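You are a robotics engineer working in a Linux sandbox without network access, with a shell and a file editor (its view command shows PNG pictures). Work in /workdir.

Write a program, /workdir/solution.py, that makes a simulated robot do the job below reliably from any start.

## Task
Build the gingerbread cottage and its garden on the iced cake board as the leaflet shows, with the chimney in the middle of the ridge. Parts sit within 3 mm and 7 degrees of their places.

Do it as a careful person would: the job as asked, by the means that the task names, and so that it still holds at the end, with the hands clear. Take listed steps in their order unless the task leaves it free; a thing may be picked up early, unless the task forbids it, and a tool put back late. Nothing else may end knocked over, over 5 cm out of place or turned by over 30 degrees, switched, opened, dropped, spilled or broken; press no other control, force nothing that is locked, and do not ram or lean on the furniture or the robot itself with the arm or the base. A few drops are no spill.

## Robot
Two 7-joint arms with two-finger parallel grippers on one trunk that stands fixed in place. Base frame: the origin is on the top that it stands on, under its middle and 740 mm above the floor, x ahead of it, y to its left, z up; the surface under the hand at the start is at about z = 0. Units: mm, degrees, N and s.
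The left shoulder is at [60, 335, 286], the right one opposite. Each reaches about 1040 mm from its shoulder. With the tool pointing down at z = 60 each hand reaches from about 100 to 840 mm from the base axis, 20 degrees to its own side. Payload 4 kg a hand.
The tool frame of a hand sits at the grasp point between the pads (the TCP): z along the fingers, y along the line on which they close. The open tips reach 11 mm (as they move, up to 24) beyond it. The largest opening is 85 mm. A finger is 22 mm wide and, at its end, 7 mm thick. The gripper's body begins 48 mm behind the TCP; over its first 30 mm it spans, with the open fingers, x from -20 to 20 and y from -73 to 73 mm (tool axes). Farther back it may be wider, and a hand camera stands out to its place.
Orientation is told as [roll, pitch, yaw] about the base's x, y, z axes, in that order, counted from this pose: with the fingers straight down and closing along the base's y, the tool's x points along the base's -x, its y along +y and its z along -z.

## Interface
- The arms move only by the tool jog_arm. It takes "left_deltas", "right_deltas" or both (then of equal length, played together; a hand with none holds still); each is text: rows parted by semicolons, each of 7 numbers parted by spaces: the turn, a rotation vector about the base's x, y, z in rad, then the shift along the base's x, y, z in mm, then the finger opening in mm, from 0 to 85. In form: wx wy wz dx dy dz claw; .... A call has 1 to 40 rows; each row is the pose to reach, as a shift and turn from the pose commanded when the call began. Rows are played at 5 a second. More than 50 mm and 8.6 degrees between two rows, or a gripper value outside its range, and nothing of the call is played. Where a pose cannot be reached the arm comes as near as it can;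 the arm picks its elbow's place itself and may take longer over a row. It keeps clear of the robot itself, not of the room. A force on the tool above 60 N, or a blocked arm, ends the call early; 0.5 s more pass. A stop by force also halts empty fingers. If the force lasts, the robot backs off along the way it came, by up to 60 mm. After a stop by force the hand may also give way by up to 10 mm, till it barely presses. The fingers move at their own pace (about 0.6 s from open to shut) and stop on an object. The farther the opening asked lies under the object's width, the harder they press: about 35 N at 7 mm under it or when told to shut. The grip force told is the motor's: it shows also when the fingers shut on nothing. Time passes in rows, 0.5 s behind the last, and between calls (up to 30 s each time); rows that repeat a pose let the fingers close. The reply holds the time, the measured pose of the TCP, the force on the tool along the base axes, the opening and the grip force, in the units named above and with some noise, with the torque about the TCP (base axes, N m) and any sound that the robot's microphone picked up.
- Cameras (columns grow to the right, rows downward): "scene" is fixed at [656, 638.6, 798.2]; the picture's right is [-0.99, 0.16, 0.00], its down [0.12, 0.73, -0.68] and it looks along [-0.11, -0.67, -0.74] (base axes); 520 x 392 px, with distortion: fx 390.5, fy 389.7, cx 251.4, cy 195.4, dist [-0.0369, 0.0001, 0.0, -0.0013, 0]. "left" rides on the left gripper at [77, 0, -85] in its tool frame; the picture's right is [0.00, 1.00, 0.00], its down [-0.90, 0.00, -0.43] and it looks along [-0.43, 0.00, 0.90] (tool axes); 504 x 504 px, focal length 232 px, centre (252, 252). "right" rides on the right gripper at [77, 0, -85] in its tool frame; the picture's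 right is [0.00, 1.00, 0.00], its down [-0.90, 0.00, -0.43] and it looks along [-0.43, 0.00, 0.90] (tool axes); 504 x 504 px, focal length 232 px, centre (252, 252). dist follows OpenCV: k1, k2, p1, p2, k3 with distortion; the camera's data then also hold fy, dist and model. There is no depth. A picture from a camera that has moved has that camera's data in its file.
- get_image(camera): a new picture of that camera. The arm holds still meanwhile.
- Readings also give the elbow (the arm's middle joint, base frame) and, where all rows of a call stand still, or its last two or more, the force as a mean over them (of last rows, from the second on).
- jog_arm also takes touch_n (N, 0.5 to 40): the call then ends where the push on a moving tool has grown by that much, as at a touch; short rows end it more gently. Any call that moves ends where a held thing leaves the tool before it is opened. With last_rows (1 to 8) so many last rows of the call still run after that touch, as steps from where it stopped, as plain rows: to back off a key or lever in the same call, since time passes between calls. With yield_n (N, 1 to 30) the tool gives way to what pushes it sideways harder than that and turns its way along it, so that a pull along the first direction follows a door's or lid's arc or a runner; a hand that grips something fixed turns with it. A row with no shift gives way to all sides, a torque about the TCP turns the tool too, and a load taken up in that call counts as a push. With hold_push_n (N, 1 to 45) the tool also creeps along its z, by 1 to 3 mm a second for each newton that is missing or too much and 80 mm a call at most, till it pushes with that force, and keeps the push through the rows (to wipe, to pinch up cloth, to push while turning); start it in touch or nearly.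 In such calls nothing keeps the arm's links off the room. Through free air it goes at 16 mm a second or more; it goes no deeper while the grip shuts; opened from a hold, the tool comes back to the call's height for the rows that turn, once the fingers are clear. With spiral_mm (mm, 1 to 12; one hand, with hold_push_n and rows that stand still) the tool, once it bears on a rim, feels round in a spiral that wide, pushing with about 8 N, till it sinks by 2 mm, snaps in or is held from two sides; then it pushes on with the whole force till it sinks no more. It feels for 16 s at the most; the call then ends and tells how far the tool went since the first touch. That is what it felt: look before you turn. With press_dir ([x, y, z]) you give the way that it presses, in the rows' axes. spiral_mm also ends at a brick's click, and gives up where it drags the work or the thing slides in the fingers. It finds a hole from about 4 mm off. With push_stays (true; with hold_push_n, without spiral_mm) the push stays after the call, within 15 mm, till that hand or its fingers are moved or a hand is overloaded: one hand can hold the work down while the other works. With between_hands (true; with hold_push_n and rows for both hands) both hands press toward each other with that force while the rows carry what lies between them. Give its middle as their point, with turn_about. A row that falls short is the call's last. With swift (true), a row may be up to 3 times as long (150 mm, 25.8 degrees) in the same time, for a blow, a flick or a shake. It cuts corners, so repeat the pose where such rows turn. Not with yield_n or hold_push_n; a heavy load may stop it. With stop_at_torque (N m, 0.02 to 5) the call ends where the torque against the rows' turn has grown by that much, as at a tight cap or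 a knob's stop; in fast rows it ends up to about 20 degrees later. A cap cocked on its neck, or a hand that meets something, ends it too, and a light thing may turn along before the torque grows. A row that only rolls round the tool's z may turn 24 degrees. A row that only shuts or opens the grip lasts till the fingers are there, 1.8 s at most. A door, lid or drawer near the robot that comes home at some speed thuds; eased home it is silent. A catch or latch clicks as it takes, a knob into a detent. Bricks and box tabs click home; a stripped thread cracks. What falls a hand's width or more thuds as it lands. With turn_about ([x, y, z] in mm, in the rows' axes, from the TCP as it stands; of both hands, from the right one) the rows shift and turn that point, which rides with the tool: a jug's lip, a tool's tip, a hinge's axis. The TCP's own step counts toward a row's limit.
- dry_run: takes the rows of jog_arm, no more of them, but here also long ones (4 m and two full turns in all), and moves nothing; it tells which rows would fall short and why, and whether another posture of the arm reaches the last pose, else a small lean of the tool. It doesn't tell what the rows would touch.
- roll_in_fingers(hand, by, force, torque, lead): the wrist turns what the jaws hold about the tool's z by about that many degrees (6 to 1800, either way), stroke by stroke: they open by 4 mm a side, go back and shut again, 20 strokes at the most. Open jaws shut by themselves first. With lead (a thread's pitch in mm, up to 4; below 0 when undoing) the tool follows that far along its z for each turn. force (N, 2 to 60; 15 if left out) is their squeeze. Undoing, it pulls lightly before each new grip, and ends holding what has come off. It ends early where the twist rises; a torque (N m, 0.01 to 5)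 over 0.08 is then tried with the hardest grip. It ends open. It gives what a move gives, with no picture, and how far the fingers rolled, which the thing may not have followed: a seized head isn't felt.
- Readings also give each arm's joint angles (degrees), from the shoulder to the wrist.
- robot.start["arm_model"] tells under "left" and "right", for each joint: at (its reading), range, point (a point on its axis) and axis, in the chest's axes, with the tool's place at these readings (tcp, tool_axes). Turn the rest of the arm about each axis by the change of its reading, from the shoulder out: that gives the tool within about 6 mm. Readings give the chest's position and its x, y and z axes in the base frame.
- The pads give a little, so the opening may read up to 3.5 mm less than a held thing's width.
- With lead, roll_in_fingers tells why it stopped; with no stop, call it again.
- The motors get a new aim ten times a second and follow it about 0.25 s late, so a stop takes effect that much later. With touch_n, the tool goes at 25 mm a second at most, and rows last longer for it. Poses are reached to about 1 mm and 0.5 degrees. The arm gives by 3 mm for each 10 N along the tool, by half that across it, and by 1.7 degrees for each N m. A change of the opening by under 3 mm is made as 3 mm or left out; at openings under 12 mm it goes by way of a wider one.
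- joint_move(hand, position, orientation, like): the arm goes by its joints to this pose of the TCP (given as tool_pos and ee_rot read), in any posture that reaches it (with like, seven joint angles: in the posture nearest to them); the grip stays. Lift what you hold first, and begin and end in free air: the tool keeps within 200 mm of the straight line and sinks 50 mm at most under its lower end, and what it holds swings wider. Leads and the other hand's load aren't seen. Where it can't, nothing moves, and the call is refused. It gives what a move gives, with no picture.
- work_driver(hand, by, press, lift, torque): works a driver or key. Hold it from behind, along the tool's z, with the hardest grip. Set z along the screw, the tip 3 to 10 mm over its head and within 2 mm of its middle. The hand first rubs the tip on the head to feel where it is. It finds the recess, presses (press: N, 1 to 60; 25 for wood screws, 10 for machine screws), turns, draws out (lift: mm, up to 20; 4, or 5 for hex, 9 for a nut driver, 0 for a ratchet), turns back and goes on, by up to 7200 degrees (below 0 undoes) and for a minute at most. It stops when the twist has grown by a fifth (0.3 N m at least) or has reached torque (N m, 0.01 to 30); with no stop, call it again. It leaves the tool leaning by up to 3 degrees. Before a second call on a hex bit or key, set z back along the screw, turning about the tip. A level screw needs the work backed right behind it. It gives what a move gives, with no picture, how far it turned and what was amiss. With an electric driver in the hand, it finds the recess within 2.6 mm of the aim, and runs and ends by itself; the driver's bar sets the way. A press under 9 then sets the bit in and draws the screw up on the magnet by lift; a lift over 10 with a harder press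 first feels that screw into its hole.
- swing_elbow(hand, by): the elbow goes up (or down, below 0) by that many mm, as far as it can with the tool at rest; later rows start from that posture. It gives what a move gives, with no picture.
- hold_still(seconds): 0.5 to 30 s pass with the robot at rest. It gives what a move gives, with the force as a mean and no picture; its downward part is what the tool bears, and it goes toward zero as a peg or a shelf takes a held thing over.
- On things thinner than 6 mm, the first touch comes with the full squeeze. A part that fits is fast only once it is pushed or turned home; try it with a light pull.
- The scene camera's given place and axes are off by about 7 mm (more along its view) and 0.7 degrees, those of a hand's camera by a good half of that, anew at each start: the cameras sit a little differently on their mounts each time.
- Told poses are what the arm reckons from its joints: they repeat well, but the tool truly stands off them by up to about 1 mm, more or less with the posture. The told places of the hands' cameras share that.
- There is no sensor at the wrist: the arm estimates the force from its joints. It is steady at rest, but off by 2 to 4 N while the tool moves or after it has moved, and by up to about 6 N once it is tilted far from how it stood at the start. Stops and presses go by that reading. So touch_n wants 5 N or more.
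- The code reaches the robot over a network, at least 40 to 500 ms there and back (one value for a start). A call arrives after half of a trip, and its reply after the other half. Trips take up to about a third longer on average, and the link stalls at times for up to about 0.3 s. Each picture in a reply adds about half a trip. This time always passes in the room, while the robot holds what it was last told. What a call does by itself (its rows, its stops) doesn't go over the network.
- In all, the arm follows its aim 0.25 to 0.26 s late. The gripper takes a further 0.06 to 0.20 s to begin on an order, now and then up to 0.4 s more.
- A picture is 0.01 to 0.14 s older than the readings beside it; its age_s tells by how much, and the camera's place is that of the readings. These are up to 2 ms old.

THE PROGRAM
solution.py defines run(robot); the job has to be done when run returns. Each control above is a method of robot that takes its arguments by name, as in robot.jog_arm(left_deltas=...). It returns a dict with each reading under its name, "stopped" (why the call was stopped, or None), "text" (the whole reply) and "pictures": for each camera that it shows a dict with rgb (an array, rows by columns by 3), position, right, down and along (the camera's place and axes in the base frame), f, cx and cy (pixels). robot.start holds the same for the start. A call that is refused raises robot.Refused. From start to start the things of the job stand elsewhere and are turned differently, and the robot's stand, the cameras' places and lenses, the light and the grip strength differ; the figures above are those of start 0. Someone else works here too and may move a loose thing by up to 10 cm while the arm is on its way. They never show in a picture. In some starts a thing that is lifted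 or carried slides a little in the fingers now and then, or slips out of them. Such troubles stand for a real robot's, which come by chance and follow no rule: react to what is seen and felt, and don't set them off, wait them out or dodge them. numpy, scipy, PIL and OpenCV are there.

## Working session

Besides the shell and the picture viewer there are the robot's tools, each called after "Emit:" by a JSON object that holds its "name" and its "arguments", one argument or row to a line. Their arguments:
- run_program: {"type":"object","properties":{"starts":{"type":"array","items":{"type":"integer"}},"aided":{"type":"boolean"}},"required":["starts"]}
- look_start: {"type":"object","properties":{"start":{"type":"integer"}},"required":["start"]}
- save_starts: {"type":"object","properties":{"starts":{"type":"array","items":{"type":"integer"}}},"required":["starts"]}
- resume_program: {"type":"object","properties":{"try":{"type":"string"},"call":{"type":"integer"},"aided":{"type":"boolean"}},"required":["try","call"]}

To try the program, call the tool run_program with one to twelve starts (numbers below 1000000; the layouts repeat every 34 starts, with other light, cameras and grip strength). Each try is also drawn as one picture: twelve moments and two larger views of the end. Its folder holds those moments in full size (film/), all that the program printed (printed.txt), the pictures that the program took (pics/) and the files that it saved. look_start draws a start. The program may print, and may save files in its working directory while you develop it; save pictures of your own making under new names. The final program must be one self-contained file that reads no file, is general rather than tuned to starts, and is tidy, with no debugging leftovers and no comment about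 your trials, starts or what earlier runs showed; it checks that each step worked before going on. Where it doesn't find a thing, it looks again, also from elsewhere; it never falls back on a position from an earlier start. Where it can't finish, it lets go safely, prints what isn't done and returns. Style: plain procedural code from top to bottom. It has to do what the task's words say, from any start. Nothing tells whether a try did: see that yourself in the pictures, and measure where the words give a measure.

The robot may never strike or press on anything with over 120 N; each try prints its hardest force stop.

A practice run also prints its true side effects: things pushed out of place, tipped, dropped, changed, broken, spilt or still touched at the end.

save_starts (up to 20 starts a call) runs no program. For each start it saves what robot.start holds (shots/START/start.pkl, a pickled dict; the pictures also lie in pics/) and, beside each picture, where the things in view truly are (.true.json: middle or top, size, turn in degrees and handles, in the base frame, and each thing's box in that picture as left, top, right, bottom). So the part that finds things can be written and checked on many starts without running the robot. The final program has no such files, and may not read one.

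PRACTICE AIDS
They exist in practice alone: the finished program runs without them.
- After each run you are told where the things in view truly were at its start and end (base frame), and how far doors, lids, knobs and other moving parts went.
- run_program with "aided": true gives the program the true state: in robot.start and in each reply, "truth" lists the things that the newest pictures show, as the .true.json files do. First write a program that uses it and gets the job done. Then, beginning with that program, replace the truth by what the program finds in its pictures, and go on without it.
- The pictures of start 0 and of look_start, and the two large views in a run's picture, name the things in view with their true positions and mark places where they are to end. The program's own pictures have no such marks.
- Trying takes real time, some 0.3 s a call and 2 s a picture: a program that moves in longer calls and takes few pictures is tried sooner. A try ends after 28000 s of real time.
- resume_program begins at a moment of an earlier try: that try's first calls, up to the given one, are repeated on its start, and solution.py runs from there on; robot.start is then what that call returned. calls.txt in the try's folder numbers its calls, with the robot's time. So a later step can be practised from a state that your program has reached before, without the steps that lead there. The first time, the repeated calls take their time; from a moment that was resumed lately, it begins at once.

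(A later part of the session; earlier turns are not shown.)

```bash
cd /workdir && cat src/a_geometry.py src/b_model.py
```

```text
import cv2
import numpy as np
from scipy.optimize import least_squares
from scipy.spatial.transform import Rotation

X, Y, Z = np.eye(3)
inv = np.linalg.inv
norm = np.linalg.norm


# ---------------------------------------------------------------- poses (4 x 4, mm and degrees)

def shift(x=0.0, y=0.0, z=0.0):
    pose = np.eye(4)
    pose[:3, 3] = x, y, z
    return pose


def turn(axis, degrees):
    pose = np.eye(4)
    pose[:3, :3] = Rotation.from_rotvec(np.radians(degrees) * np.asarray(axis, float)).as_matrix()
    return pose


def twist(six):
    """The pose for three shifts and a rotation vector in degrees."""
    return shift(*six[:3]) @ turn(six[3:], 1.0)


def untwist(pose):
    return np.r_[pose[:3, 3], np.degrees(Rotation.from_matrix(pose[:3, :3]).as_rotvec())]


def apply(pose, points):
    return np.asarray(points, float) @ pose[:3, :3].T + pose[:3, 3]


def heading(pose):
    return np.degrees(np.arctan2(pose[1, 0], pose[0, 0]))


def apart(a, b):
    """Distance and angle between two poses."""
    six = untwist(inv(a) @ b)
    return norm(six[:3]), norm(six[3:])


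# ---------------------------------------------------------------- the kit
# A body is a pose and a list of prisms. A prism is an outline in x and z, with a thickness along y.
# A part's origin is the middle of its foot. On the board, x runs along the fences and the path leads to -y.
# In the rack, x leads from the gables to the fences.

THICK = 7.0
MAT_TOP = 9.0
BOARD_TOP = 23.0
HOUSE = shift(0, 45)
FLAT = turn(X, -90)
QUARTER = turn(Z, 90)
HALF = turn(Z, 180)


def prism(outline, thick, colour, at=np.eye(4)):
    outline = np.array(outline, float)
    near, far = (np.insert(outline, 1, y, axis=1) for y in (-thick / 2, thick / 2))
    starts = np.vstack([near, far, near])
    ends = np.vstack([np.roll(near, -1, 0), np.roll(far, -1, 0), far])
    dots = np.vstack([np.linspace(a, b, int(min(norm(b - a) / 6, 25)) + 1, False) for a, b in zip(starts, ends)])
    return dict(outline=outline, half=thick / 2, colour=colour, at=at, low=near.min(0), high=far.max(0),
                starts=apply(at, starts), ends=apply(at, ends), dots=apply(at, dots))


def block(size, colour, at=np.eye(4)):
    x, z = size[0] / 2, size[2] / 2
    return prism([(-x, -z), (x, -z), (x, z), (-x, z)], size[1], colour, at)


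def mirrored(right_half):
    return right_half + [(-x, z) for x, z in reversed(right_half) if x != 0]


def disc(radius):
    return [(radius * np.cos(a), radius * np.sin(a)) for a in np.radians(np.arange(0, 360, 22.5))]


def sunflower(middle):
    petals = [(r * np.sin(a), middle - r * np.cos(a))
              for a, r in zip(np.radians(np.arange(30, 181, 15)), [18.3, 15.2] * 6)]
    return mirrored([(15, 0), (15, 12), (5, 19), (5, middle - 15)] + [(round(x, 2), z) for x, z in petals])


def ribs(at, spans, colour, height):
    """Ribs along both faces of a part, over the given spans."""
    return [block((b - a, 5, height), colour, at @ shift((a + b) / 2, side * 6.7, height / 2))
            for a, b in spans for side in (-1, 1)]


def socket(at, foot, spans):
    """The piped ribs round a part's foot."""
    ends = [block((5, 14, 6), 'green', at @ shift(side * (foot / 2 + 3.25), 0, 3)) for side in (-1, 1)]
    return ribs(at, spans, 'green', 6) + ends


GABLE = mirrored([(33.6, 0), (35.6, 4), (35.6, 30), (44.4, 30), (44.4, 4), (46.4, 0), (61, 0), (61, 53),
                  (66, 58), (61, 63), (56, 58), (0, 114)])

# For each kind: its outline, the length of its foot, how high the fingertips take it, and its places in the rack.
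KINDS = {
    'wall': (mirrored([(60, 0), (60, 58), (50.4, 58), (48.4, 54), (48.4, 29), (39.6, 29), (39.6, 54), (37.6, 58)]),
             120, 36, [(130, -245), (130, 245)]),
    'door gable': (GABLE, 122, 86, [(0, -245)]),
    'window gable': (GABLE, 122, 86, [(0, 245)]),
    'roof slab': (mirrored([(39.4, 0), (39.4, 9), (48.6, 9), (48.6, 0), (62, 0), (62, 88)]),
                  124, 70, [(65, -245), (65, 245)]),
    'lower tree half': (mirrored([(29, 0), (29, 10), (9.5, 66), (6.4, 66), (4.4, 62), (4.4, 33)]), 58, 42, [(195, 215)]),
    'upper tree half': (mirrored([(4.4, 34), (4.4, 4), (6.4, 0), (29, 0), (29, 10), (3, 86)]), 58, 69, [(195, 310)]),
    'tall sunflower': (sunflower(75), 30, 70, [(195, -345)]),
    'short sunflower': (sunflower(46), 30, 41, [(195, -275), (195, -205)]),
    'cat': (mirrored([(15, 0), (16.7, 10), (14, 24), (9.3, 31.5), (13, 37.5), (13, 53), (6, 47)]), 33, 29, [(260, -320)]),
    'fence': (mirrored([(40, 0), (40, 25), (32, 32), (24, 25), (16, 32), (8, 25), (0, 32)]),
              80, 14, [(260, -225), (260, 225)]),
}
CHIMNEY = [prism(mirrored([(0, 12.5), (12.5, 0), (15, 0), (15, 36)]), 22, 'brown'), block((31.5, 23.5, 4), 'snow', shift(z=38))]


def on_roof(side, lean=45.0):
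    """A slab with its notches on the pegs of one side, leaning from the upright towards the ridge."""
    pegs = HOUSE @ turn(Z, side * 90) @ shift(0, -56, 58) @ turn(X, -45)
    return pegs @ shift(z=THICK * np.sin(np.radians(45 - lean))) @ turn(X, 45 - lean) @ shift(0, -THICK / 2, -9)


# The leaflet's steps in their order: what goes where on the board.
STEPS = [
    ('wall', HOUSE @ shift(-40) @ QUARTER), ('wall', HOUSE @ shift(40) @ QUARTER),
    ('door gable', HOUSE @ shift(0, -44)), ('window gable', HOUSE @ shift(0, 44)),
    ('roof slab', on_roof(-1)), ('roof slab', on_roof(1)),
    ('chimney', HOUSE @ shift(z=111.4)),
    ('lower tree half', shift(108, 60)), ('upper tree half', shift(108, 60) @ QUARTER),
    ('tall sunflower', shift(-112, 80)), ('short sunflower', shift(-112, 0)), ('short sunflower', shift(112, -30)),
    ('cat', shift(-48, -50)),
    ('fence', shift(-85, -98)), ('fence', shift(85, -98)),
]


def board_prisms():
    prisms = [block((300, 240, 14), 'icing', shift(z=-7))]
    prisms += [prism(disc(7.8), 0.1, 'red', shift(0, y) @ FLAT) for y in (-35, -57, -79, -101)]
    for kind, place in STEPS:
        if kind == 'wall':
            prisms += socket(place, 120, [(-32, 32)])
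        elif kind == 'lower tree half':
            prisms += socket(place, 58, [(-29, -8), (8, 29)])
        elif kind in ('tall sunflower', 'short sunflower', 'cat', 'fence'):
            foot = KINDS[kind][1]
            prisms += socket(place, foot, [(-foot / 2, foot / 2)])
    return prisms


def rack_and_parts():
    """The grey mat with its rails, the table and the leaflet, and the flat parts as they stand between the rails."""
    prisms = [block((350, 860, MAT_TOP), 'mat', shift(135, 0, -MAT_TOP / 2)),
              block((880, 1150, 30), 'wood', shift(-105, 0, -MAT_TOP - 15)),
              block((200, 470, 1), 'paper', shift(-195, 0, -MAT_TOP)),
              prism([(-115, 65), (-225, 265), (-300, 265), (-300, 65)], 700, 'paper')]
    parts = []
    for kind, (outline, foot, _, places) in KINDS.items():
        for x, y in places:
            home = shift(x, y) @ QUARTER
            prisms += ribs(home, [(-foot / 2, foot / 2)], 'rail', 8)
            parts.append(dict(kind=kind, home=home, pose=home, prisms=[prism(outline, THICK, 'brown')], on='rack', misses=0))
    return dict(pose=np.eye(4), prisms=prisms), parts


def gripper_prisms(opening):
    """The hand and its camera in the tool's frame. A narrow gap between the pads is too dark to see into."""
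    y, tip = opening / 2, 23.5 - 12.5 * (opening / 85) ** 3
    pad = y if opening > 10 else 0
    finger = [(pad, tip), (y + 7.5, tip), (y + 15, tip - 20), (y + 19, tip - 38), (pad, tip - 38)]
    links = [(y, tip - 38), (y + 21, tip - 38), (y + 30, tip - 52), (max(66, y + 30), -62), (66, -78), (0, -78),
             (0, -52), (3.4, -52)]
    prisms = [prism(outline, thick, 'dark', turn(Z, angle))
              for outline, thick in ((finger, 23), (links, 40)) for angle in (-90, 90)]
    return prisms + [prism(disc(45), 270, 'dark', shift(z=-213) @ FLAT), block((60, 60, 40), 'lens', shift(75, 0, -95))]


def dots_of(bodies):
    return np.vstack([apply(body['pose'], solid['dots']) for body in bodies for solid in body['prisms']])


def move(bodies, change):
    for body in bodies:
        body['pose'] = change @ body['pose']


def inside(outline, points):
    a, b = outline, np.roll(outline, -1, 0)
    x, z = points[:, :1], points[:, 1:]
    crossing = a[:, 0] + (z - a[:, 1]) * (b[:, 0] - a[:, 0]) / (b[:, 1] - a[:, 1] + 1e-12)
    return (((a[:, 1] > z) != (b[:, 1] > z)) & (x < crossing)).sum(1) % 2 == 1


def distance(bodies, points, least):
    """How near the points come to the bodies, if nearer than least."""
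    for body in bodies:
        for solid in body['prisms']:
            pose = body['pose'] @ solid['at']
            local = (points - pose[:3, 3]) @ pose[:3, :3]
            local = local[((local > solid['low'] - least) & (local < solid['high'] + least)).all(1)]
            if len(local):
                side = np.roll(solid['outline'], -1, 0) - solid['outline']
                offset = local[:, None, ::2] - solid['outline']
                share = np.clip((offset * side).sum(2) / (side ** 2).sum(1), 0, 1)
                flat = norm(offset - share[..., None] * side, axis=2).min(1) * ~inside(solid['outline'], local[:, ::2])
                least = min(least, np.hypot(flat, np.maximum(abs(local[:, 1]) - solid['half'], 0)).min())
    return least


def clearance(movers, poses, obstacles, enough):
    """How near bodies that are given in the tool's frame come to the obstacles at these poses of the tool."""
    own, foreign = dots_of(movers), dots_of(obstacles)
    for pose in poses:
        enough = distance(obstacles, apply(pose, own), enough)
        enough = distance(movers, apply(inv(pose), foreign[norm(foreign - pose[:3, 3], axis=1) < 380]), enough)
        if enough == 0:
            break
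    return enough
```

```bash
cd /workdir && cat src/c_vision.py src/d_motion.py
```

```text
# ---------------------------------------------------------------- seeing

# Hues as (red - green, green - blue, blue). An edge is sought along the difference of its two sides' hues,
# or, where they are alike, as a step in the shading.
HUES = {'brown': (70, 45, 0), 'green': (-65, 75, 0), 'red': (130, 0, 0), 'wood': (40, 62, 0),
        'rail': (38, 40, 0), 'icing': (0, 0, 0), 'mat': (0, 0, 0), 'none': (0, 0, 0), 'snow': (0, 0, 110), 'paper': (0, 0, 110)}
OUTLINED = ('brown', 'green', 'red', 'snow', 'rail')


def view_of(picture, correction=np.eye(4), gains=1.0):
    """A picture with its camera's pose, and its colours split into hues and shading."""
    pose = shift(*picture['position'])
    pose[:3, :3] = Rotation.from_matrix(np.array([picture[k] for k in ('right', 'down', 'along')]).T).as_matrix()
    rgb = np.clip(picture['rgb'] * gains, 0, 255).astype(np.uint8)
    red, green, blue = np.moveaxis(rgb.astype(np.float32), 2, 0)
    return dict(told=pose, pose=pose @ correction, rgb=rgb, hands=[],
                hues=np.dstack([red - green, green - blue, blue, 2 * np.log(red + 20)]),
                focal=np.array([picture['f'], picture.get('fy', picture['f'])]),
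                centre=np.array([picture['cx'], picture['cy']]), bulge=picture.get('dist', [0.0])[0])


def project(view, points):
    local = apply(inv(view['pose']), points)
    flat = local[..., :2] / np.maximum(local[..., 2:], 1.0)
    spread = np.minimum((flat ** 2).sum(-1, keepdims=True), 2.0)
    return flat * (1 + view['bulge'] * spread) * view['focal'] + view['centre'], local[..., 2]


def rays(view, pixels):
    flat = (np.asarray(pixels, float) - view['centre']) / view['focal']
    flat = flat / (1 + view['bulge'] * (flat ** 2).sum(-1, keepdims=True))
    return np.c_[flat, np.ones(len(flat))] @ view['pose'][:3, :3].T


def within(view, pixels, margin=2):
    rows, columns = view['rgb'].shape[:2]
    return ((pixels > margin) & (pixels < (columns - 1 - margin, rows - 1 - margin))).all(-1)


def sample(image, pixels):
    flat = pixels.reshape(-1, 2).astype(np.float32)
    padded = np.pad(flat, ((0, -len(flat) % 500 + 500), (0, 0))).reshape(-1, 500, 2)
    values = cv2.remap(image, padded, None, cv2.INTER_LINEAR, borderMode=cv2.BORDER_REPLICATE)
    return values.reshape(padded.size // 2, -1)[:len(flat)].reshape(pixels.shape[:-1] + image.shape[2:])


def cast(bodies, origin, directions):
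    """For each ray the depth, the body's number and the colour of the first thing that it meets."""
    depth = np.full(len(directions), np.inf)
    owner = np.full(len(directions), -1)
    colour = np.full(len(directions), 'none', dtype='U5')
    units = directions / norm(directions, axis=1, keepdims=True)
    for number, body in enumerate(bodies):
        for solid in (solid for solid in body['prisms'] if solid['colour'] != 'lens'):
            pose = body['pose'] @ solid['at']
            middle = apply(pose, (solid['low'] + solid['high']) / 2) - origin
            near = np.flatnonzero(middle @ middle - (units @ middle) ** 2 < norm(solid['high'] - solid['low']) ** 2 / 4)
            if not len(near):
                continue
            start = (origin - pose[:3, 3]) @ pose[:3, :3]
            way = directions[near] @ pose[:3, :3] + 1e-9
            first, second = (solid['low'] - start) / way, (solid['high'] - start) / way
            enter = np.maximum(np.minimum(first, second).max(1), 0)
            leave = np.maximum(first, second).min(1)
            keep = (enter < leave) & (enter < depth[near])
            near, way, enter, leave = near[keep], way[keep][:, ::2], enter[keep], leave[keep]
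            corner = solid['outline'] - start[::2]
            side = np.roll(corner, -1, 0) - corner
            cross = way[:, :1] * side[:, 1] - way[:, 1:] * side[:, 0] + 1e-12
            reach = (corner[:, 0] * side[:, 1] - corner[:, 1] * side[:, 0]) / cross
            share = (corner[:, 0] * way[:, 1:] - corner[:, 1] * way[:, :1]) / cross
            valid = (share >= 0) & (share <= 1) & (reach > enter[:, None] - 1e-4) & (reach < leave[:, None] + 1e-4)
            hit = np.where(inside(corner, way * enter[:, None]), enter, np.where(valid, reach, np.inf).min(1))
            better = hit < depth[near]
            depth[near[better]], owner[near[better]], colour[near[better]] = hit[better], number, solid['colour']
    return depth, owner, colour


def colours_due(view, bodies):
    """The colour that the bodies should show at every third pixel."""
    rows, columns = view['rgb'].shape[:2]
    grid = np.stack(np.meshgrid(np.arange(1, columns, 3), np.arange(1, rows, 3)), -1)
    return cast(bodies + view['hands'], view['pose'][:3, 3], rays(view, grid.reshape(-1, 2)))[2].reshape(grid.shape[:2])


def area_of(view, thirds):
    """The inner part of an area that is given at every third pixel."""
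    inner = cv2.erode(thirds.astype(np.uint8), np.ones((3, 3)))
    return cv2.resize(inner, view['rgb'].shape[1::-1], interpolation=cv2.INTER_NEAREST)


def mat_grey(view, colours):
    return np.median(view['rgb'][1::3, 1::3][colours == 'mat'], axis=0) if (colours == 'mat').sum() > 100 else np.full(3, 95.0)


def outline_points(view, bodies, others):
    """Points on the edges that the view shows of the bodies, with their normals and what changes across them."""
    solids = [(number, body['pose'], solid) for number, body in enumerate(bodies)
              for solid in body['prisms'] if solid['colour'] in OUTLINED]
    starts, ends = (np.vstack([apply(pose, solid[key]) for _, pose, solid in solids]) for key in ('starts', 'ends'))
    owners = np.concatenate([[number] * len(solid['starts']) for number, _, solid in solids])
    (a, deep_a), (b, deep_b) = project(view, starts), project(view, ends)
    length = norm(b - a, axis=1)
    counts = np.where((deep_a > 20) & (deep_b > 20) & (length > 1.5), 1.7 * np.sqrt(length) - 1, 0).astype(int)
    edge = np.repeat(np.arange(len(counts)), counts)
    share = (np.arange(len(edge)) - np.repeat(np.cumsum(counts) - counts, counts) + 1.0) / (counts[edge] + 1)
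    points = starts[edge] + share[:, None] * (ends - starts)[edge]
    pixels, deep = project(view, points)
    keep = within(view, pixels, 6)
    edge, points, pixels, deep = edge[keep], points[keep], pixels[keep], deep[keep]
    normals = (b - a)[edge][:, ::-1] * (1, -1) / length[edge, None]
    probes = pixels[:, None] + np.array([-2.0, -0.2, 0.2, 2.0])[:, None] * normals[:, None]
    found = cast(bodies + others + view['hands'], view['pose'][:3, 3], rays(view, probes.reshape(-1, 2)))
    depth, owner, colour = (value.reshape(-1, 4) for value in found)
    hue = np.array([HUES.get(name, (np.nan,) * 3) for name in colour.ravel()], float).reshape(-1, 4, 3)
    own = (owner[:, 1:3] == owners[edge, None]) & (abs(depth[:, 1:3] - deep[:, None]) < 3) & np.isin(colour[:, 1:3], OUTLINED)
    shown = own.any(1) & (depth[:, 1:3].min(1) > deep - 3)
    outward = np.where(own[:, :1], 1.0, -1.0)
    contrast = (hue[:, 1] - hue[:, 2]) * outward
    beside = abs(((hue[:, ::3] - hue[:, 1:3]) * contrast[:, None]).sum(2)).max(1)
    coloured = (norm(contrast, axis=1) > 34) & (beside < 0.3 * (contrast ** 2).sum(1))
    shaded = np.isin(colour, ('brown', 'rail')).all(1) & (len(bodies) == 1 and 'kind' in bodies[0])
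    contrast = np.c_[contrast * coloured[:, None], ~coloured]
    keep = shown & (coloured | shaded)
    return points[keep], (normals * outward)[keep], contrast[keep]


def steps_at(view, pixels, normals, contrast, width):
    """How much of the expected edge the picture shows within a width round each pixel."""
    inner, outer = (sample(view['hues'], pixels + side * width / 2 * normals) for side in (-1, 1))
    step = ((inner - outer) * contrast).sum(-1) / (contrast ** 2).sum(-1)
    return np.where(contrast[..., 3] > 0, abs(step), step)


def edge_offsets(view, pixels, normals, contrast, reach):
    """How far along each normal the picture shows the expected edge, and whether it shows one."""
    offsets = np.arange(-reach, reach + 0.01, 0.5)
    step = steps_at(view, pixels + offsets[:, None, None] * normals, normals, contrast, 1.5).T
    peak = (step[:, 1:-1] >= step[:, :-2]) & (step[:, 1:-1] > step[:, 2:])
    best = 1 + (peak * step[:, 1:-1] * np.exp(-0.5 * (offsets[1:-1] / reach) ** 2)).argmax(1)
    rows = np.arange(len(best))
    before, top, after = step[rows, best - 1], step[rows, best], step[rows, best + 1]
    fine = np.clip((after - before) / (4 * top - 2 * before - 2 * after + 1e-9), -0.5, 0.5)
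    return offsets[best] + 0.5 * fine, peak[rows, best - 1] & (top > 0.14)


def slopes(view, frame, points, normals):
    """How the points move along their normals, in pixels, with each of the frame's six motions."""
    local, pixels = apply(inv(frame), points), project(view, points)[0]
    return np.transpose([((project(view, apply(frame @ twist(step), local))[0] - pixels) * normals).sum(1) / 0.01
                         for step in 0.01 * np.eye(6)])


def fit(view, bodies, others, frame, slack, reaches=(4, 2.5, 2)):
    """The change of pose that lays the bodies' edges on the picture's, and the share of the outline that then matches.

    slack holds the expected errors along and about the frame's axes."""
    change, moved, slack = np.eye(4), np.zeros(7), np.r_[slack, 0.3]
    for reach in reaches:
        points, normals, contrast = outline_points(view, [dict(body, pose=change @ body['pose']) for body in bodies], others)
        if len(points) < 8:
            return np.eye(4), 0.0
        pixels, deep = project(view, points)
        coloured, blur = contrast[:, 3] == 0, np.hypot(0.7, 0.35 * view['focal'][0] / deep)
        misses, seen = edge_offsets(view, pixels, normals, contrast, reach)
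        rows, misses = np.c_[slopes(view, change @ frame, points, normals), coloured] / blur[:, None], misses / blur
        moved[6], step = 0.0, np.zeros(7)
        for width in np.geomspace(reach, max(reach / 4, 0.6), 6):
            weights = seen * np.where(coloured, 1.0, 0.6) / (1 + ((misses - rows @ step) / width) ** 2) ** 2
            step = np.linalg.solve((rows.T * weights) @ rows + np.diag(slack ** -2.0), (rows.T * weights) @ misses - moved / slack ** 2)
        moved += step
        change = change @ frame @ twist(step[:6]) @ inv(frame)
    counted = np.where(coloured, 1.0, 0.2)
    return change, counted @ (seen & (abs(misses - rows @ step) < 1.1)) / counted.sum()


def scan(view, part, others, frame, span):
    """The slide and turn in the frame's xz plane that suit the picture best, and by how many edge points they do better."""
    points, normals, contrast = outline_points(view, [part], others)
    if len(points) < 8:
        return np.eye(4), 0.0
    local, line = apply(inv(frame), points), np.linspace(-span, span, 21)
    slides = np.stack(np.meshgrid(line, 0, line), -1).reshape(-1, 3)
    scores = []
    for angle in line:
        pixels = project(view, apply(frame, apply(turn(Y, angle), local) + slides[:, None]))[0]
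        shown = np.clip(steps_at(view, pixels, normals, contrast, 2.5) / 0.3 - 0.3, 0, 1) @ np.where(contrast[:, 3] > 0, 0.6, 1.7)
        scores.append(shown - np.hypot(norm(slides * (0.35, 0, 0.15), axis=1), 0.45 * angle))
    scores = np.array(scores)
    angle, slide = np.unravel_index(scores.argmax(), scores.shape)
    return frame @ shift(*slides[slide]) @ turn(Y, line[angle]) @ inv(frame), scores.max() - scores[10, len(slides) // 2]


def marks_of(bodies):
    """Points spread through the green and brown prisms, as the bodies stand."""
    marks = []
    for body in bodies:
        for solid in body['prisms']:
            if solid['colour'] in ('green', 'brown'):
                cells = [np.linspace(a, b, 2 * int((b - a) / 16 + 1) + 1)[1::2] for a, b in zip(solid['low'], solid['high'])]
                points = np.stack(np.meshgrid(*cells), -1).reshape(-1, 3)
                points = apply(body['pose'] @ solid['at'], points[inside(solid['outline'], points[:, ::2])])
                marks += [(solid['colour'], point) for point in points]
    return marks


def colour_mask(view, colour):
    red, green, blue = np.moveaxis(view['rgb'].astype(np.float32), 2, 0)
    warm, yellow = (red - green) / (red + green + blue + 30), (green - blue) / (red + green + blue + 30)
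    if colour == 'green':
        return np.clip(np.minimum(-warm, yellow) / 0.08, 0, 1)
    return np.clip(np.minimum(warm - 0.06, warm - 0.75 * yellow) / 0.05, 0, 1) * (yellow > 0.3 * warm)


def search(views, bodies, middle, spans, yaws, step):
    """The pose round a point at which the bodies, given about their origin, match the colours best."""
    marks = marks_of(bodies)
    border = int(max(norm(point[:2]) for _, point in marks) / step) + 2
    xs, ys = (mid + step * np.arange(-(span // step) - border, span // step + border + 1) for mid, span in zip(middle, spans))
    maps = {}
    for colour, level in {(colour, int(point[2] // 15)) for colour, point in marks}:
        grid = np.stack(np.meshgrid(xs, ys, [middle[2] + 15 * level + 6], indexing='ij'), -1)[:, :, 0]
        total, seen = 0.0, 0.0
        for view in views:
            pixels, deep = project(view, grid)
            shown = within(view, pixels) & (deep > 50)
            total, seen = total + shown * sample(colour_mask(view, colour), pixels), seen + shown
        evidence = (total / np.maximum(seen, 1)).astype(np.float32)
        maps[colour, level] = cv2.GaussianBlur(evidence, None, 4 / step) - cv2.GaussianBlur(evidence, None, 24 / step)
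    best = (-np.inf, None)
    for yaw in yaws:
        offsets = np.rint(apply(turn(Z, yaw), [point for _, point in marks])[:, :2] / step).astype(int) + border
        score = sum(maps[colour, int(point[2] // 15)][i:i + len(xs) - 2 * border, j:j + len(ys) - 2 * border]
                    for (colour, point), (i, j) in zip(marks, offsets)) / len(marks)
        i, j = np.unravel_index(score.argmax(), score.shape)
        if score[i, j] > best[0]:
            best = (score[i, j], shift(xs[i + border], ys[j + border], middle[2]) @ turn(Z, yaw))
    return best[1]


# ---------------------------------------------------------------- moving

HANDS = {'left': 1, 'right': -1}
DOWN = np.diag([-1.0, 1.0, -1.0, 1.0])
UPPER_ARM, FOREARM, WRIST = 421.0, 314.0, 309.5
LOWEST, HIGHEST = (-150, 2, -150, 18, -150, 12, -172), (150, 115, 150, 145, 150, 117, 172)
SWINGS = np.arange(-30, 51, 10.0)


def tool_pose(reply, hand):
    pose = shift(*reply[hand + '_tool_pos'])
    pose[:3, :3] = Rotation.from_euler('xyz', reply[hand + '_ee_rot'], degrees=True).as_matrix()
    return pose @ DOWN


def postures(job, hand, tool):
    """For each swing of the elbow: the joint angles at this pose of the tool, and the room that they leave, in degrees.

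    The room also shrinks where the elbow or the wrist comes down beyond the table's ends."""
    side, shoulder, wrist = HANDS[hand], job['shoulder'][hand], tool[:3, 3] - WRIST * tool[:3, 2]
    span = norm(wrist - shoulder)
    ahead = (wrist - shoulder) / span
    along = np.clip((span ** 2 + UPPER_ARM ** 2 - FOREARM ** 2) / (2 * span), 0, UPPER_ARM - 0.1)
    outward = np.cross(Z, ahead) / norm(np.cross(Z, ahead))
    bulge = np.outer(np.cos(np.radians(SWINGS)), np.cross(ahead, outward)) + np.outer(np.sin(np.radians(SWINGS)), side * outward)
    elbow = shoulder + along * ahead + np.sqrt(UPPER_ARM ** 2 - along ** 2) * bulge
    links = np.stack(np.broadcast_arrays(Z, elbow - shoulder, wrist - elbow, tool[:3, 2]), 1)
    links = links / norm(links, axis=2, keepdims=True)
    hinges = np.cross(links[:, :-1], links[:, 1:])
    axes = np.stack(np.broadcast_arrays(Y, *hinges.swapaxes(0, 1), -tool[:3, 1]), 1)
    joints = np.zeros((len(SWINGS), 7))
    joints[:, ::2] = np.arctan2((np.cross(axes[:, :-1], axes[:, 1:]) * links).sum(2), (axes[:, :-1] * axes[:, 1:]).sum(2))
    joints[:, 1::2] = np.arctan2(norm(hinges, axis=2), (links[:, :-1] * links[:, 1:]).sum(2))
    joints = np.degrees(joints) * (-side, 1, side, 1, side, 1, side)
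    room = (np.minimum(joints - LOWEST, HIGHEST - joints) * (0.5, 1, 0.5, 1, 0.5, 1, 0.5)).min(1)
    for _, sideways, height in (apply(inv(job['rack']['pose']), joint).T for joint in (elbow, wrist)):
        room = np.minimum(room, np.maximum(570 - abs(sideways), height - 470) / 4)
    return joints, room


def best_swing(job, hand, tool):
    return np.argmax(np.minimum(postures(job, hand, tool)[1], 25) - 0.15 * abs(SWINGS - 10))


def room_at(job, hand, tool):
    return (postures(job, hand, tool)[1] - 0.15 * abs(SWINGS - 10)).max()


def line(a, b, spin=0.0, pace=35.0):
    """Poses from a to b that start and end softly and turn about the vertical by about spin."""
    x, y, z, w = Rotation.from_matrix(b[:3, :3] @ a[:3, :3].T).as_quat()
    spin += (2 * np.degrees(np.arctan2(z, w)) - spin + 180) % 360 - 180
    rest = untwist(turn(Z, -spin) @ b @ inv(a))[3:]
    rows = int(max(norm(b[:3, 3] - a[:3, 3]) / pace, (abs(spin) + norm(rest)) / 6.5)) + 2
    poses = []
    for share in np.arange(1, rows + 1) / rows:
        share -= 0.28 * np.sin(2 * np.pi * share) / (2 * np.pi)
        pose = turn(Z, spin * share) @ turn(rest, share) @ a
        pose[:3, 3] = a[:3, 3] + share * (b[:3, 3] - a[:3, 3])
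        poses.append(pose)
    return poses


def play(job, hand, poses, opening=None, **options):
    """Sends the hand through the poses and tells whether it got to the end of them."""
    arm = job[hand]
    arm['opening'] = opening or arm['opening']
    for first in range(0, len(poses), 40):
        rows = [np.r_[np.radians(untwist(pose @ inv(arm['aim']))[3:]), pose[:3, 3] - arm['aim'][:3, 3], arm['opening']]
                for pose in poses[first:first + 40]]
        text = '; '.join(' '.join('%.5f' % value for value in row) for row in rows)
        job['reply'] = job['robot'].jog_arm(**{hand + '_deltas': text}, **options)
        arm['aim'], tool = poses[first:first + 40][-1], tool_pose(job['reply'], hand)
        if job['reply']['stopped'] or max(apart(tool, arm['aim'])) > 4:
            arm['aim'] = tool
            return False
    return True


def glide(job, hand, target, pace=20.0, **options):
    return play(job, hand, line(job[hand]['aim'], target, pace=pace) + [target], **options)


def set_fingers(job, hand, opening):
    play(job, hand, [job[hand]['aim']] * 2, opening)


def held_by(job, hand):
    return [part for part in job['parts'] if part['on'] == hand]


def carried(job, hand):
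    """The hand and what it holds, in the tool's frame."""
    bodies = [dict(pose=np.eye(4), prisms=gripper_prisms(job[hand]['opening']))]
    return bodies + [dict(pose=part['held'], prisms=part['prisms']) for part in held_by(job, hand)]


def scenery(job, *without):
    """All that stands still, but for the given bodies."""
    bodies = [job['rack'], job['board']] + [part for part in job['parts'] if part['on'] in ('rack', 'board', 'table')]
    return [body for body in bodies if not any(body is other for other in without)]


def route(job, hand, start, target, spin=0.0):
    """The lowest way up, across and down that keeps well clear of everything, the loose chimney too."""
    if norm(start[:2, 3] - target[:2, 3]) < 6 and apart(start, target)[1] < 6:
        return line(start, target) + [target]
    movers, obstacles = carried(job, hand), scenery(job)
    lows = [apply(tool, dots_of(movers))[:, 2].min() for tool in (start, target)]
    for level in range(66, 320, 14):
        a, b = (shift(z=max(level - low, 0)) @ tool for tool, low in zip((start, target), lows))
        across = line(a, b, spin)
        if clearance(movers, [a] + across, obstacles, 22) > 20:
            break
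    return line(start, a) + across + line(b, target) + [target]


def hub(job, hand, tool, swing):
    """A pose high over the table and within easy reach, to which the tool gets from here without turning."""
    lift = max(240 - apply(tool, dots_of(carried(job, hand)))[:, 2].min(), 0)
    outward = (tool[:3, 3] - WRIST * tool[:3, 2] - job['shoulder'][hand]) * (1, 1, 0)
    hubs = {step: shift(*step * outward / norm(outward) + lift * Z) @ tool for step in range(-240, 181, 30)}
    return hubs[max(hubs, key=lambda step: min(postures(job, hand, hubs[step])[1][swing], 18) - abs(step) / 40)]


def swing_to(job, hand, tool, swing):
    """Goes to a pose high over the table: by the joints, with the elbow swung as given, or else in rows."""
    joints = postures(job, hand, tool)[0][swing]
    try:
        job['reply'] = job['robot'].joint_move(
            hand=hand, position=tool[:3, 3].tolist(), like=joints.tolist(),
            orientation=Rotation.from_matrix((tool @ DOWN)[:3, :3]).as_euler('xyz', degrees=True).tolist())
    except job['robot'].Refused:
        return play(job, hand, line(job[hand]['aim'], tool, HANDS[hand] * (job['reply'][hand + '_joint angles'][6] - joints[6])))
    job[hand]['aim'] = tool_pose(job['reply'], hand) if job['reply']['stopped'] else tool
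    return not job['reply']['stopped']


def travel(job, hand, target):
    """Takes the hand to the target over the top of things: straight if the joints can follow, or else by way of two hubs."""
    park(job, other_than(hand))
    job[hand]['parked'] = False
    start, angles = job[hand]['aim'], job['reply'][hand + '_joint angles']
    swing = abs(postures(job, hand, start)[0] - angles).sum(1).argmin()
    way = route(job, hand, start, target, HANDS[hand] * (angles[6] - postures(job, hand, target)[0][swing, 6]))
    joints, rooms = (np.array(values)[:, swing] for values in zip(*[postures(job, hand, pose) for pose in way]))
    smooth = abs(np.diff(joints, axis=0, prepend=[angles])).max() < 30 and rooms.min() > min(rooms[0], rooms[-1], 10) - 3
    wanted = best_swing(job, hand, target)
    if smooth and rooms[-1] > min(room_at(job, hand, target), 12) - 6 and abs(swing - wanted) < 4:
        return play(job, hand, way)
    play(job, hand, route(job, hand, start, hub(job, hand, start, swing)))
    return swing_to(job, hand, hub(job, hand, target, wanted), wanted) and play(job, hand, route(job, hand, job[hand]['aim'], target))


def other_than(hand):
    return 'right' if hand == 'left' else 'left'


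def rest_pose(hand):
    return shift(430, 500 * HANDS[hand], 280) @ turn(Z, 90 * HANDS[hand]) @ DOWN


def park(job, hand):
    """Takes the hand out of the other one's way."""
    if not job[hand]['parked']:
        start, rest = job[hand]['aim'], rest_pose(hand)
        swing = abs(postures(job, hand, start)[0] - job['reply'][hand + '_joint angles']).sum(1).argmin()
        play(job, hand, route(job, hand, start, hub(job, hand, start, swing)))
        job[hand]['parked'] = swing_to(job, hand, rest, best_swing(job, hand, rest))
```

```bash
cd /workdir && cat src/e_find.py src/f_plan.py
```

```text
# ---------------------------------------------------------------- finding things

def look(job, camera):
    """A new view. The pose of the camera's hand, and of what it holds, is taken from it."""
    picture = job['robot'].get_image(camera=camera)['pictures'][camera]
    view = view_of(picture, job[camera]['correction'], job[camera]['gains']) if camera in HANDS else view_of(picture)
    if camera in HANDS:
        job[camera]['aim'] = view['told'] @ inv(job[camera]['mount'])
    for hand in HANDS:
        view['hands'].append(dict(pose=job[hand]['aim'], prisms=gripper_prisms(job['reply'][hand + '_finger_gap'] + 1)))
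        for part in held_by(job, hand):
            part['pose'] = job[hand]['aim'] @ part['held']
    return view


def all_but(job, bodies):
    return [body for body in [job['rack'], job['board']] + job['parts'] if not any(body is other for other in bodies)]


def group(job, base):
    """The board or the rack with the parts that stand in it."""
    return [job[base]] + [part for part in job['parts'] if part['on'] == base]


def level(job, base):
    """Takes out the small tilt and lift that fits leave in the board or the rack."""
    pose = job[base]['pose']
    flat = shift(pose[0, 3], pose[1, 3], BOARD_TOP if base == 'board' else MAT_TOP) @ turn(Z, heading(pose))
    move(group(job, base), flat @ inv(pose))


def seek(job, base, views, span=None):
    """The change of pose that brings the board or the rack to where its colours show, anywhere or within a span."""
    last = job[base]['pose']
    bodies = [dict(body, pose=inv(last) @ body['pose']) for body in group(job, base)]
    if span:
        yaws = heading(last) + np.arange(-span // 4, span // 4 + 1)
        return search(views, bodies, last[:3, 3], (span, span), yaws, 2) @ inv(last)
    return search(views, bodies, (475, 0, last[2, 3]), (325, 500), range(0, 360, 2), 4) @ inv(last)


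def locate(job, base, view, slack=(3, 3, 0.8, 0.25, 0.25, 1)):
    """Fits the board or the rack to a hand's view, also if it has been moved, and tells whether it is there."""
    level(job, base)
    bodies = group(job, base)
    others = all_but(job, bodies)
    change, match = fit(view, bodies, others, job[base]['pose'], slack, (5, 3, 2, 2))
    if match < 0.65:
        jump = seek(job, base, [view], 120)
        elsewhere = [dict(body, pose=jump @ body['pose']) for body in bodies]
        rest, better = fit(view, elsewhere, others, elsewhere[0]['pose'], slack, (7, 5, 3, 2, 2))
        if better > match + 0.1:
            change, match = rest @ jump, better
    if match > 0.47:
        move(bodies, change)
    return match > 0.47


def calibrate(job, hand):
    """Finds how the camera sits on the hand, from views of the board with the hand turned four ways, and its colour cast."""
    side, loose, sightings = HANDS[hand], (6, 6, 4, 1, 1, 2), []
    for x, y, yaw in [(30, 80, 55), (-50, 70, 140), (0, 0, 220), (-20, 20, 295)] * 4:
        middle = job['board']['pose'][:2, 3]
        travel(job, hand, shift(middle[0] + x, middle[1] + side * y, 150) @ turn(Z, side * yaw) @ DOWN)
        view = look(job, hand)
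        if not locate(job, 'board', view, loose):
            move(group(job, 'board'), seek(job, 'board', [view, look(job, 'scene')]))
            continue
        sightings = sightings[-3:] + [(view['told'], inv(view['pose']) @ job['board']['pose'], tool_pose(job['reply'], hand))]
        level(job, 'board')

        def misses(values):
            board = job['board']['pose'] @ shift(*values[6:8]) @ turn(Z, values[8])
            errors = [untwist(inv(board) @ told @ twist(values[:6]) @ seen) * (1, 1, 1, 1.5, 1.5, 3) for told, seen, _ in sightings]
            return np.r_[np.ravel(errors), values[:6] * (0.08, 0.08, 0.08, 0.6, 0.6, 0.6)]

        best = least_squares(misses, np.zeros(9))
        if len(sightings) == 4 and abs(best.fun).max() < 1.8:
            grey = mat_grey(view, colours_due(view, scenery(job)))
            job[hand].update(correction=twist(best.x[:6]), gains=grey.mean() / grey)
            job[hand]['mount'][:3, 3] = np.mean([(inv(tool) @ told)[:3, 3] for told, _, tool in sightings], axis=0)
            move(group(job, 'board'), shift(*apply(job['board']['pose'], np.r_[best.x[6:8], 0]) - job['board']['pose'][:3, 3]))
            return
    raise RuntimeError('the cake board could not be seen steadily')


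def middle_of(part):
    """The pose of a part's middle."""
    dots = dots_of([dict(part, pose=np.eye(4))])
    return part['pose'] @ shift(*(dots.min(0) + dots.max(0)) / 2)


def refit(job, part, view, frame, slack, span=10):
    """Fits one part by itself, also if it has slid in the frame's xz plane, and tells whether it is there."""
    others = all_but(job, [part])
    change, match = fit(view, [part], others, frame, slack, (6, 4, 2.5, 2))
    jump, gain = scan(view, dict(part, pose=change @ part['pose']), others, change @ frame, span)
    if gain * (1 - match) > 2.6:
        jump = jump @ change
        rest, better = fit(view, [dict(part, pose=jump @ part['pose'])], others, jump @ frame, np.maximum(slack, (1.5, 0, 1.5, 0, 1.5, 0)))
        if better > match + 0.05:
            change, match = rest @ jump, better
    if match > 0.45:
        move([part], change)
    return match > 0.45


def overhead(job, hand, point):
    """An upright pose of the tool at a point, with the camera towards the middle where the arm does that with ease."""
    tools = [shift(*point) @ turn(Z, heading(job['rack']['pose']) + HANDS[hand] * yaw) @ DOWN for yaw in (90, 135, 180, 45)]
    return max(tools, key=lambda tool: min(room_at(job, hand, tool), 10))


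def vantages(job, hand, part, tool):
    """Free places round a pose of the tool, or over the loose chimney, by how well they show how the part stands."""
    arm, ranked = job[hand], []
    if part['on'] == 'table':
        tool = overhead(job, hand, middle_of(part)[:3, 3] + 90 * Z)
    for x, y, z in np.stack(np.meshgrid((0, 45, -45), (40, -40, 80, -80), (0, 45)), -1).reshape(-1, 3):
        spot = shift(*apply(turn(Z, heading(tool)), (x, y, z))) @ tool
        if room_at(job, hand, spot) < 2 or clearance(carried(job, hand), [spot], scenery(job), 22) < 21:
            continue
        view = dict(arm['lens'], pose=spot @ arm['mount'] @ arm['correction'], hands=[dict(carried(job, hand)[0], pose=spot)])
        points, normals, contrast = outline_points(view, [part], all_but(job, [part]))
        rows = slopes(view, middle_of(part), points, normals) * np.where(contrast[:, 3:] > 0, 0.3, 1.0)
        doubt = np.sqrt(np.diag(inv(rows.T @ rows + np.eye(6) / 9)))
        ranked.append((doubt @ (1.5, 1, 1, 0.5, 1, 0.7) + norm((x, y, z)) / 400, spot))
    return [spot for _, spot in sorted(ranked, key=lambda entry: entry[0])] or [shift(z=45) @ tool]


def beyond_mat(job, spot):
    return distance([dict(job['rack'], prisms=job['rack']['prisms'][:1])], np.array([[spot[0], spot[1], MAT_TOP / 2]]), 500)


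def resting_poses(job, spot):
    """The poses in which the chimney can stand or lie with its middle over a spot."""
    plumb = np.array([(0, 0, -1), (0.005, 0, -1), (-0.005, 0, -1), (0, 0.005, -1), (0, -0.005, -1)])
    floor = max(1000 - cast([job['rack'], job['board']], np.r_[spot[:2], 1000], plumb)[0].min(), 0)
    return [shift(spot[0], spot[1], floor + height) @ turn(Z, yaw) @ rest @ shift(z=-20)
            for rest, height, turns in ((np.eye(4), 20, 180), (turn(Y, 88.4), 15.6, 360), (turn(X, 88.4), 11.6, 360))
            for yaw in range(0, turns, 12)]


def spot_chimney(job, view, likeness=1.3):
    """Looks on the free table, mat and board for colours of the chimney and tells whether it is there."""
    chimney, eye = job['chimney'], view['pose'][:3, 3]
    others = all_but(job, [chimney])
    colours = colours_due(view, others)
    dull, iced = (area_of(view, np.isin(colours, names)) for names in (('wood', 'mat'), ('icing',)))
    brown, snow = colour_mask(view, 'brown'), np.clip((view['rgb'][..., 2] / mat_grey(view, colours)[2] - 1.2) / 0.3, 0, 1)
    odd = cv2.morphologyEx((dull | iced) * (np.maximum(brown, dull * snow) > 0.5), cv2.MORPH_OPEN, np.ones((5, 5)))
    evidence = np.dstack([2 * brown - 1, np.where(dull, 2 * snow - 1, -2 * brown)]).astype(np.float32)
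    found = []
    for stats, pixel in list(zip(*cv2.connectedComponentsWithStats(odd)[2:]))[1:]:
        ray = rays(view, [pixel])[0]
        depth = (25 - eye[2]) / ray[2]
        scale, spot = view['focal'][0] / depth, eye + depth * ray
        if not 150 < stats[4] / scale ** 2 < 5000 or beyond_mat(job, spot) > 160:
            continue
        for slip in (20, 5):
            pose, share = overlay_best(view, evidence, resting_poses(job, spot), scale, slip)
            spot = apply(pose, (0, 0, 20))
        if share > 0.45:
            change, match = fit(view, [dict(chimney, pose=pose)], others, shift(*spot), (3, 3, 1, 0.7, 0.7, 6), (4, 3, 2, 2))
            found += [(share + match, change @ pose)] if share + match > likeness else []
    if found:
        pose = max(found, key=lambda entry: entry[0])[1]
        chimney['pose'] = min((pose, pose @ HALF), key=lambda alike: apart(alike, chimney['pose'])[1])
    return bool(found)


def overlay_best(view, evidence, poses, scale, slip):
    """Of the chimney's poses, each shifted by up to slip, the one that covers its colours best, and how well."""
    spot, eye = apply(poses[0], (0, 0, 20)), view['pose'][:3, 3]
    half, margin = int(45 * scale), int(slip * scale) + 1
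    middle = np.rint(project(view, spot)[0])
    window = cv2.merge([cv2.getRectSubPix(layer, (2 * (half + margin) + 1,) * 2, tuple(middle)) for layer in cv2.split(evidence)])
    pixels = middle + np.stack(np.meshgrid(*[np.arange(-half, half + 1)] * 2), -1)
    directions, best = rays(view, pixels.reshape(-1, 2)), (-np.inf, poses[0], 0.0)
    for pose in poses:
        colours = cast([dict(pose=pose, prisms=CHIMNEY)], eye, directions)[2].reshape(pixels.shape[:2])
        pattern = np.dstack([colours == 'brown', colours == 'snow']).astype(np.float32)
        _, score, _, corner = cv2.minMaxLoc(cv2.matchTemplate(window, pattern, cv2.TM_CCORR))
        if score > best[0]:
            height = apply(pose, (0, 0, 20))[2] - eye[2]
            a, b = (ray * height / ray[2] for ray in rays(view, [middle, middle + corner - margin]))
            best = (score, shift(*(b - a)) @ pose, score / max(pattern.sum(), 1))
    return best[1:]


def examine(job, hand, part, spot):
    """Looks at a resting part from a spot and tells whether it is there."""
    travel(job, hand, spot)
    view = look(job, hand)
    if part['on'] == 'table':
        locate(job, 'rack', view)
        return spot_chimney(job, view)
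    slack = (2, 1, 0.3, 1.5, 0.5, 0.7) if part['on'] == 'rack' else (1.5, 1, 1, 3, 1, 1)
    return locate(job, part['on'], view) and refit(job, part, view, part['pose'], slack)


def survey(job):
    """Looks over the table from one place after another, and closely at whatever may be the chimney."""
    chimney = job['chimney']
    for x, y in [(x, y) for x in (130, 230, 30) for y in (330, 140, 480, -330, -140, -480)]:
        hand = 'left' if y > 0 else 'right'
        tool = overhead(job, hand, apply(job['rack']['pose'], (x, y, 220)))
        if room_at(job, hand, tool) < 2:
            continue
        travel(job, hand, tool)
        view = look(job, hand)
        locate(job, 'board', view)
        if locate(job, 'rack', view) and spot_chimney(job, view, 0.85):
            chimney['on'] = 'table'
            if examine(job, hand, chimney, vantages(job, hand, chimney, tool)[0]):
                return
            chimney['on'] = 'lost'
    raise RuntimeError('the chimney could not be found')


# ---------------------------------------------------------------- choosing a hand and a grip

def grips_of(part):
    """The ways to hold a part: the tool's pose in the part's frame, the width between the pads and a cost."""
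    kind = part['kind']
    if kind == 'chimney':
        stances = [(tilt, height, 14.5, (height - 27) / 2) for tilt in (0, 20, -20) for height in (27, 37)]
        stances += [(side * tilt, 31, 20, 0) for side in (1, -1) for tilt in (35, 45, 55, 70, 90)]
        stances += [(side * tilt, height, 26, 12) for side in (1, -1) for tilt in (70, 90) for height in (31, 39)]
        ways = [(yaw, 32 if yaw % 180 else 24, *stance) for yaw in (0, 90, 180, 270) for stance in stances]
    else:
        ways = [(yaw, THICK, tilt, KINDS[kind][2] + 9 + abs(tilt) / 9, 14.5, 0)
                for yaw in (0, 180) for tilt in (0, 12, -12, 24, -24, 36, -36)]
    if kind == 'cat':
        ways += [(yaw, 26, tilt, 44, 14.5, 0) for yaw in (90, 270) for tilt in (0, 15, -15)]
    return [(shift(z=height) @ turn(Z, yaw) @ turn(Y, tilt) @ shift(z=back) @ DOWN, width, cost + abs(tilt) / 4 + (3 if width > 30 else 0))
            for yaw, width, tilt, height, back, cost in ways]


def goals_of(kind, place):
    """The poses on the board at which a part may be let go, each with a cost."""
    if kind == 'roof slab':
        return [(on_roof(np.sign(place[0, 3]), lean), (33 - lean) / 1.5) for lean in (33, 25, 17)]
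    return [(place, 0.0), (place @ HALF, 0.0)]


def heights_of(kind):
    """How far above its place a part hangs clear, and at which heights it has just entered what guides it."""
    if 'gable' in kind:
        return 66, 50, 21
    return {'upper tree half': (74, 58, 25), 'roof slab': (22, 6), 'chimney': (18,)}.get(kind, (16,))


def make_plan(job, parts, base, goals, heights):
    """The best way to bring one of the parts to one of the goals, which are given on the board or in the rack."""
    options = []
    for part in parts:
        for grip, width, grip_cost in grips_of(part):
            for goal, goal_cost in goals:
                take, leave = part['pose'] @ grip, job[base]['pose'] @ goal @ grip
                if max(take[2, 2], leave[2, 2]) > -0.4:
                    continue
                for hand in HANDS:
                    ends = [take, shift(z=70) @ take, leave, shift(z=heights[0] + 50) @ leave]
                    room = min(room_at(job, hand, tool) for tool in ends)
                    rival = rest_pose(other_than(hand))[:2, 3]
                    apartness = min(norm(tool[:2, 3] - WRIST * share * tool[:2, 2] - rival) for tool in ends for share in (0, 1))
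                    if room > 2 and apartness > 210:
                        cost = grip_cost + goal_cost + 60 / room + (3 if job[hand]['parked'] else 0)
                        cost += max(-HANDS[hand] * take[1, 3], 0) / 25 + 40 * max(-leave[2, 0] - 0.45, 0)
                        options.append(dict(cost=cost, hand=hand, part=part, grip=grip, width=width, base=base, goal=goal,
                                            heights=heights))
    best = None
    for option in sorted(options, key=lambda option: option['cost']):
        if best and option['cost'] > best['cost']:
            break
        hand = [dict(pose=np.eye(4), prisms=gripper_prisms(option['width'] + 7))]
        ends = [option['part']['pose'] @ option['grip'], job[base]['pose'] @ option['goal'] @ option['grip']]
        gap = clearance(hand, [shift(z=z) @ tool for tool in ends for z in (0, 25, 50)], scenery(job, option['part']), 12)
        option['cost'] += 60 / max(gap, 0.01) - 5
        if gap > 2 and (not best or option['cost'] < best['cost']):
            best = option
    return best


def stops_for(job, part):
    """Free places in the rack's frame where a part can wait: between rails, or on the mat for the chimney."""
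    if part['kind'] == 'chimney':
        lying = inv(shift(part['pose'][0, 3], part['pose'][1, 3], dots_of([part])[:, 2].min())) @ part['pose']
        stops = [shift(x, y) @ turn(Z, yaw) @ lying for x in (40, 120) for y in (370, -370) for yaw in range(0, 360, 30)]
    else:
        stops = [other['home'] @ flip for other in job['parts'] for flip in (np.eye(4), HALF)
                 if other['kind'] != 'chimney' and KINDS[other['kind']][1] >= 120]
    others = [body for body in scenery(job, part) if body is not job['rack']]
    return [stop for stop in stops if distance(others, apply(job['rack']['pose'] @ stop @ inv(part['pose']), dots_of([part])), 15) == 15]


def plan_by_way_of_rack(job, part, goals, heights):
    """A plan that sets the part down where it can be taken again for one of the goals."""
    stops = []
    for stop in stops_for(job, part):
        waiting = dict(part, pose=job['rack']['pose'] @ stop)
        later = dict(job, parts=[waiting if other is part else other for other in job['parts']])
        plan = make_plan(later, [waiting], 'board', goals, heights)
        if plan:
            stops.append((stop, plan['cost']))
    return make_plan(job, [part], 'rack', stops, (18,))
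```

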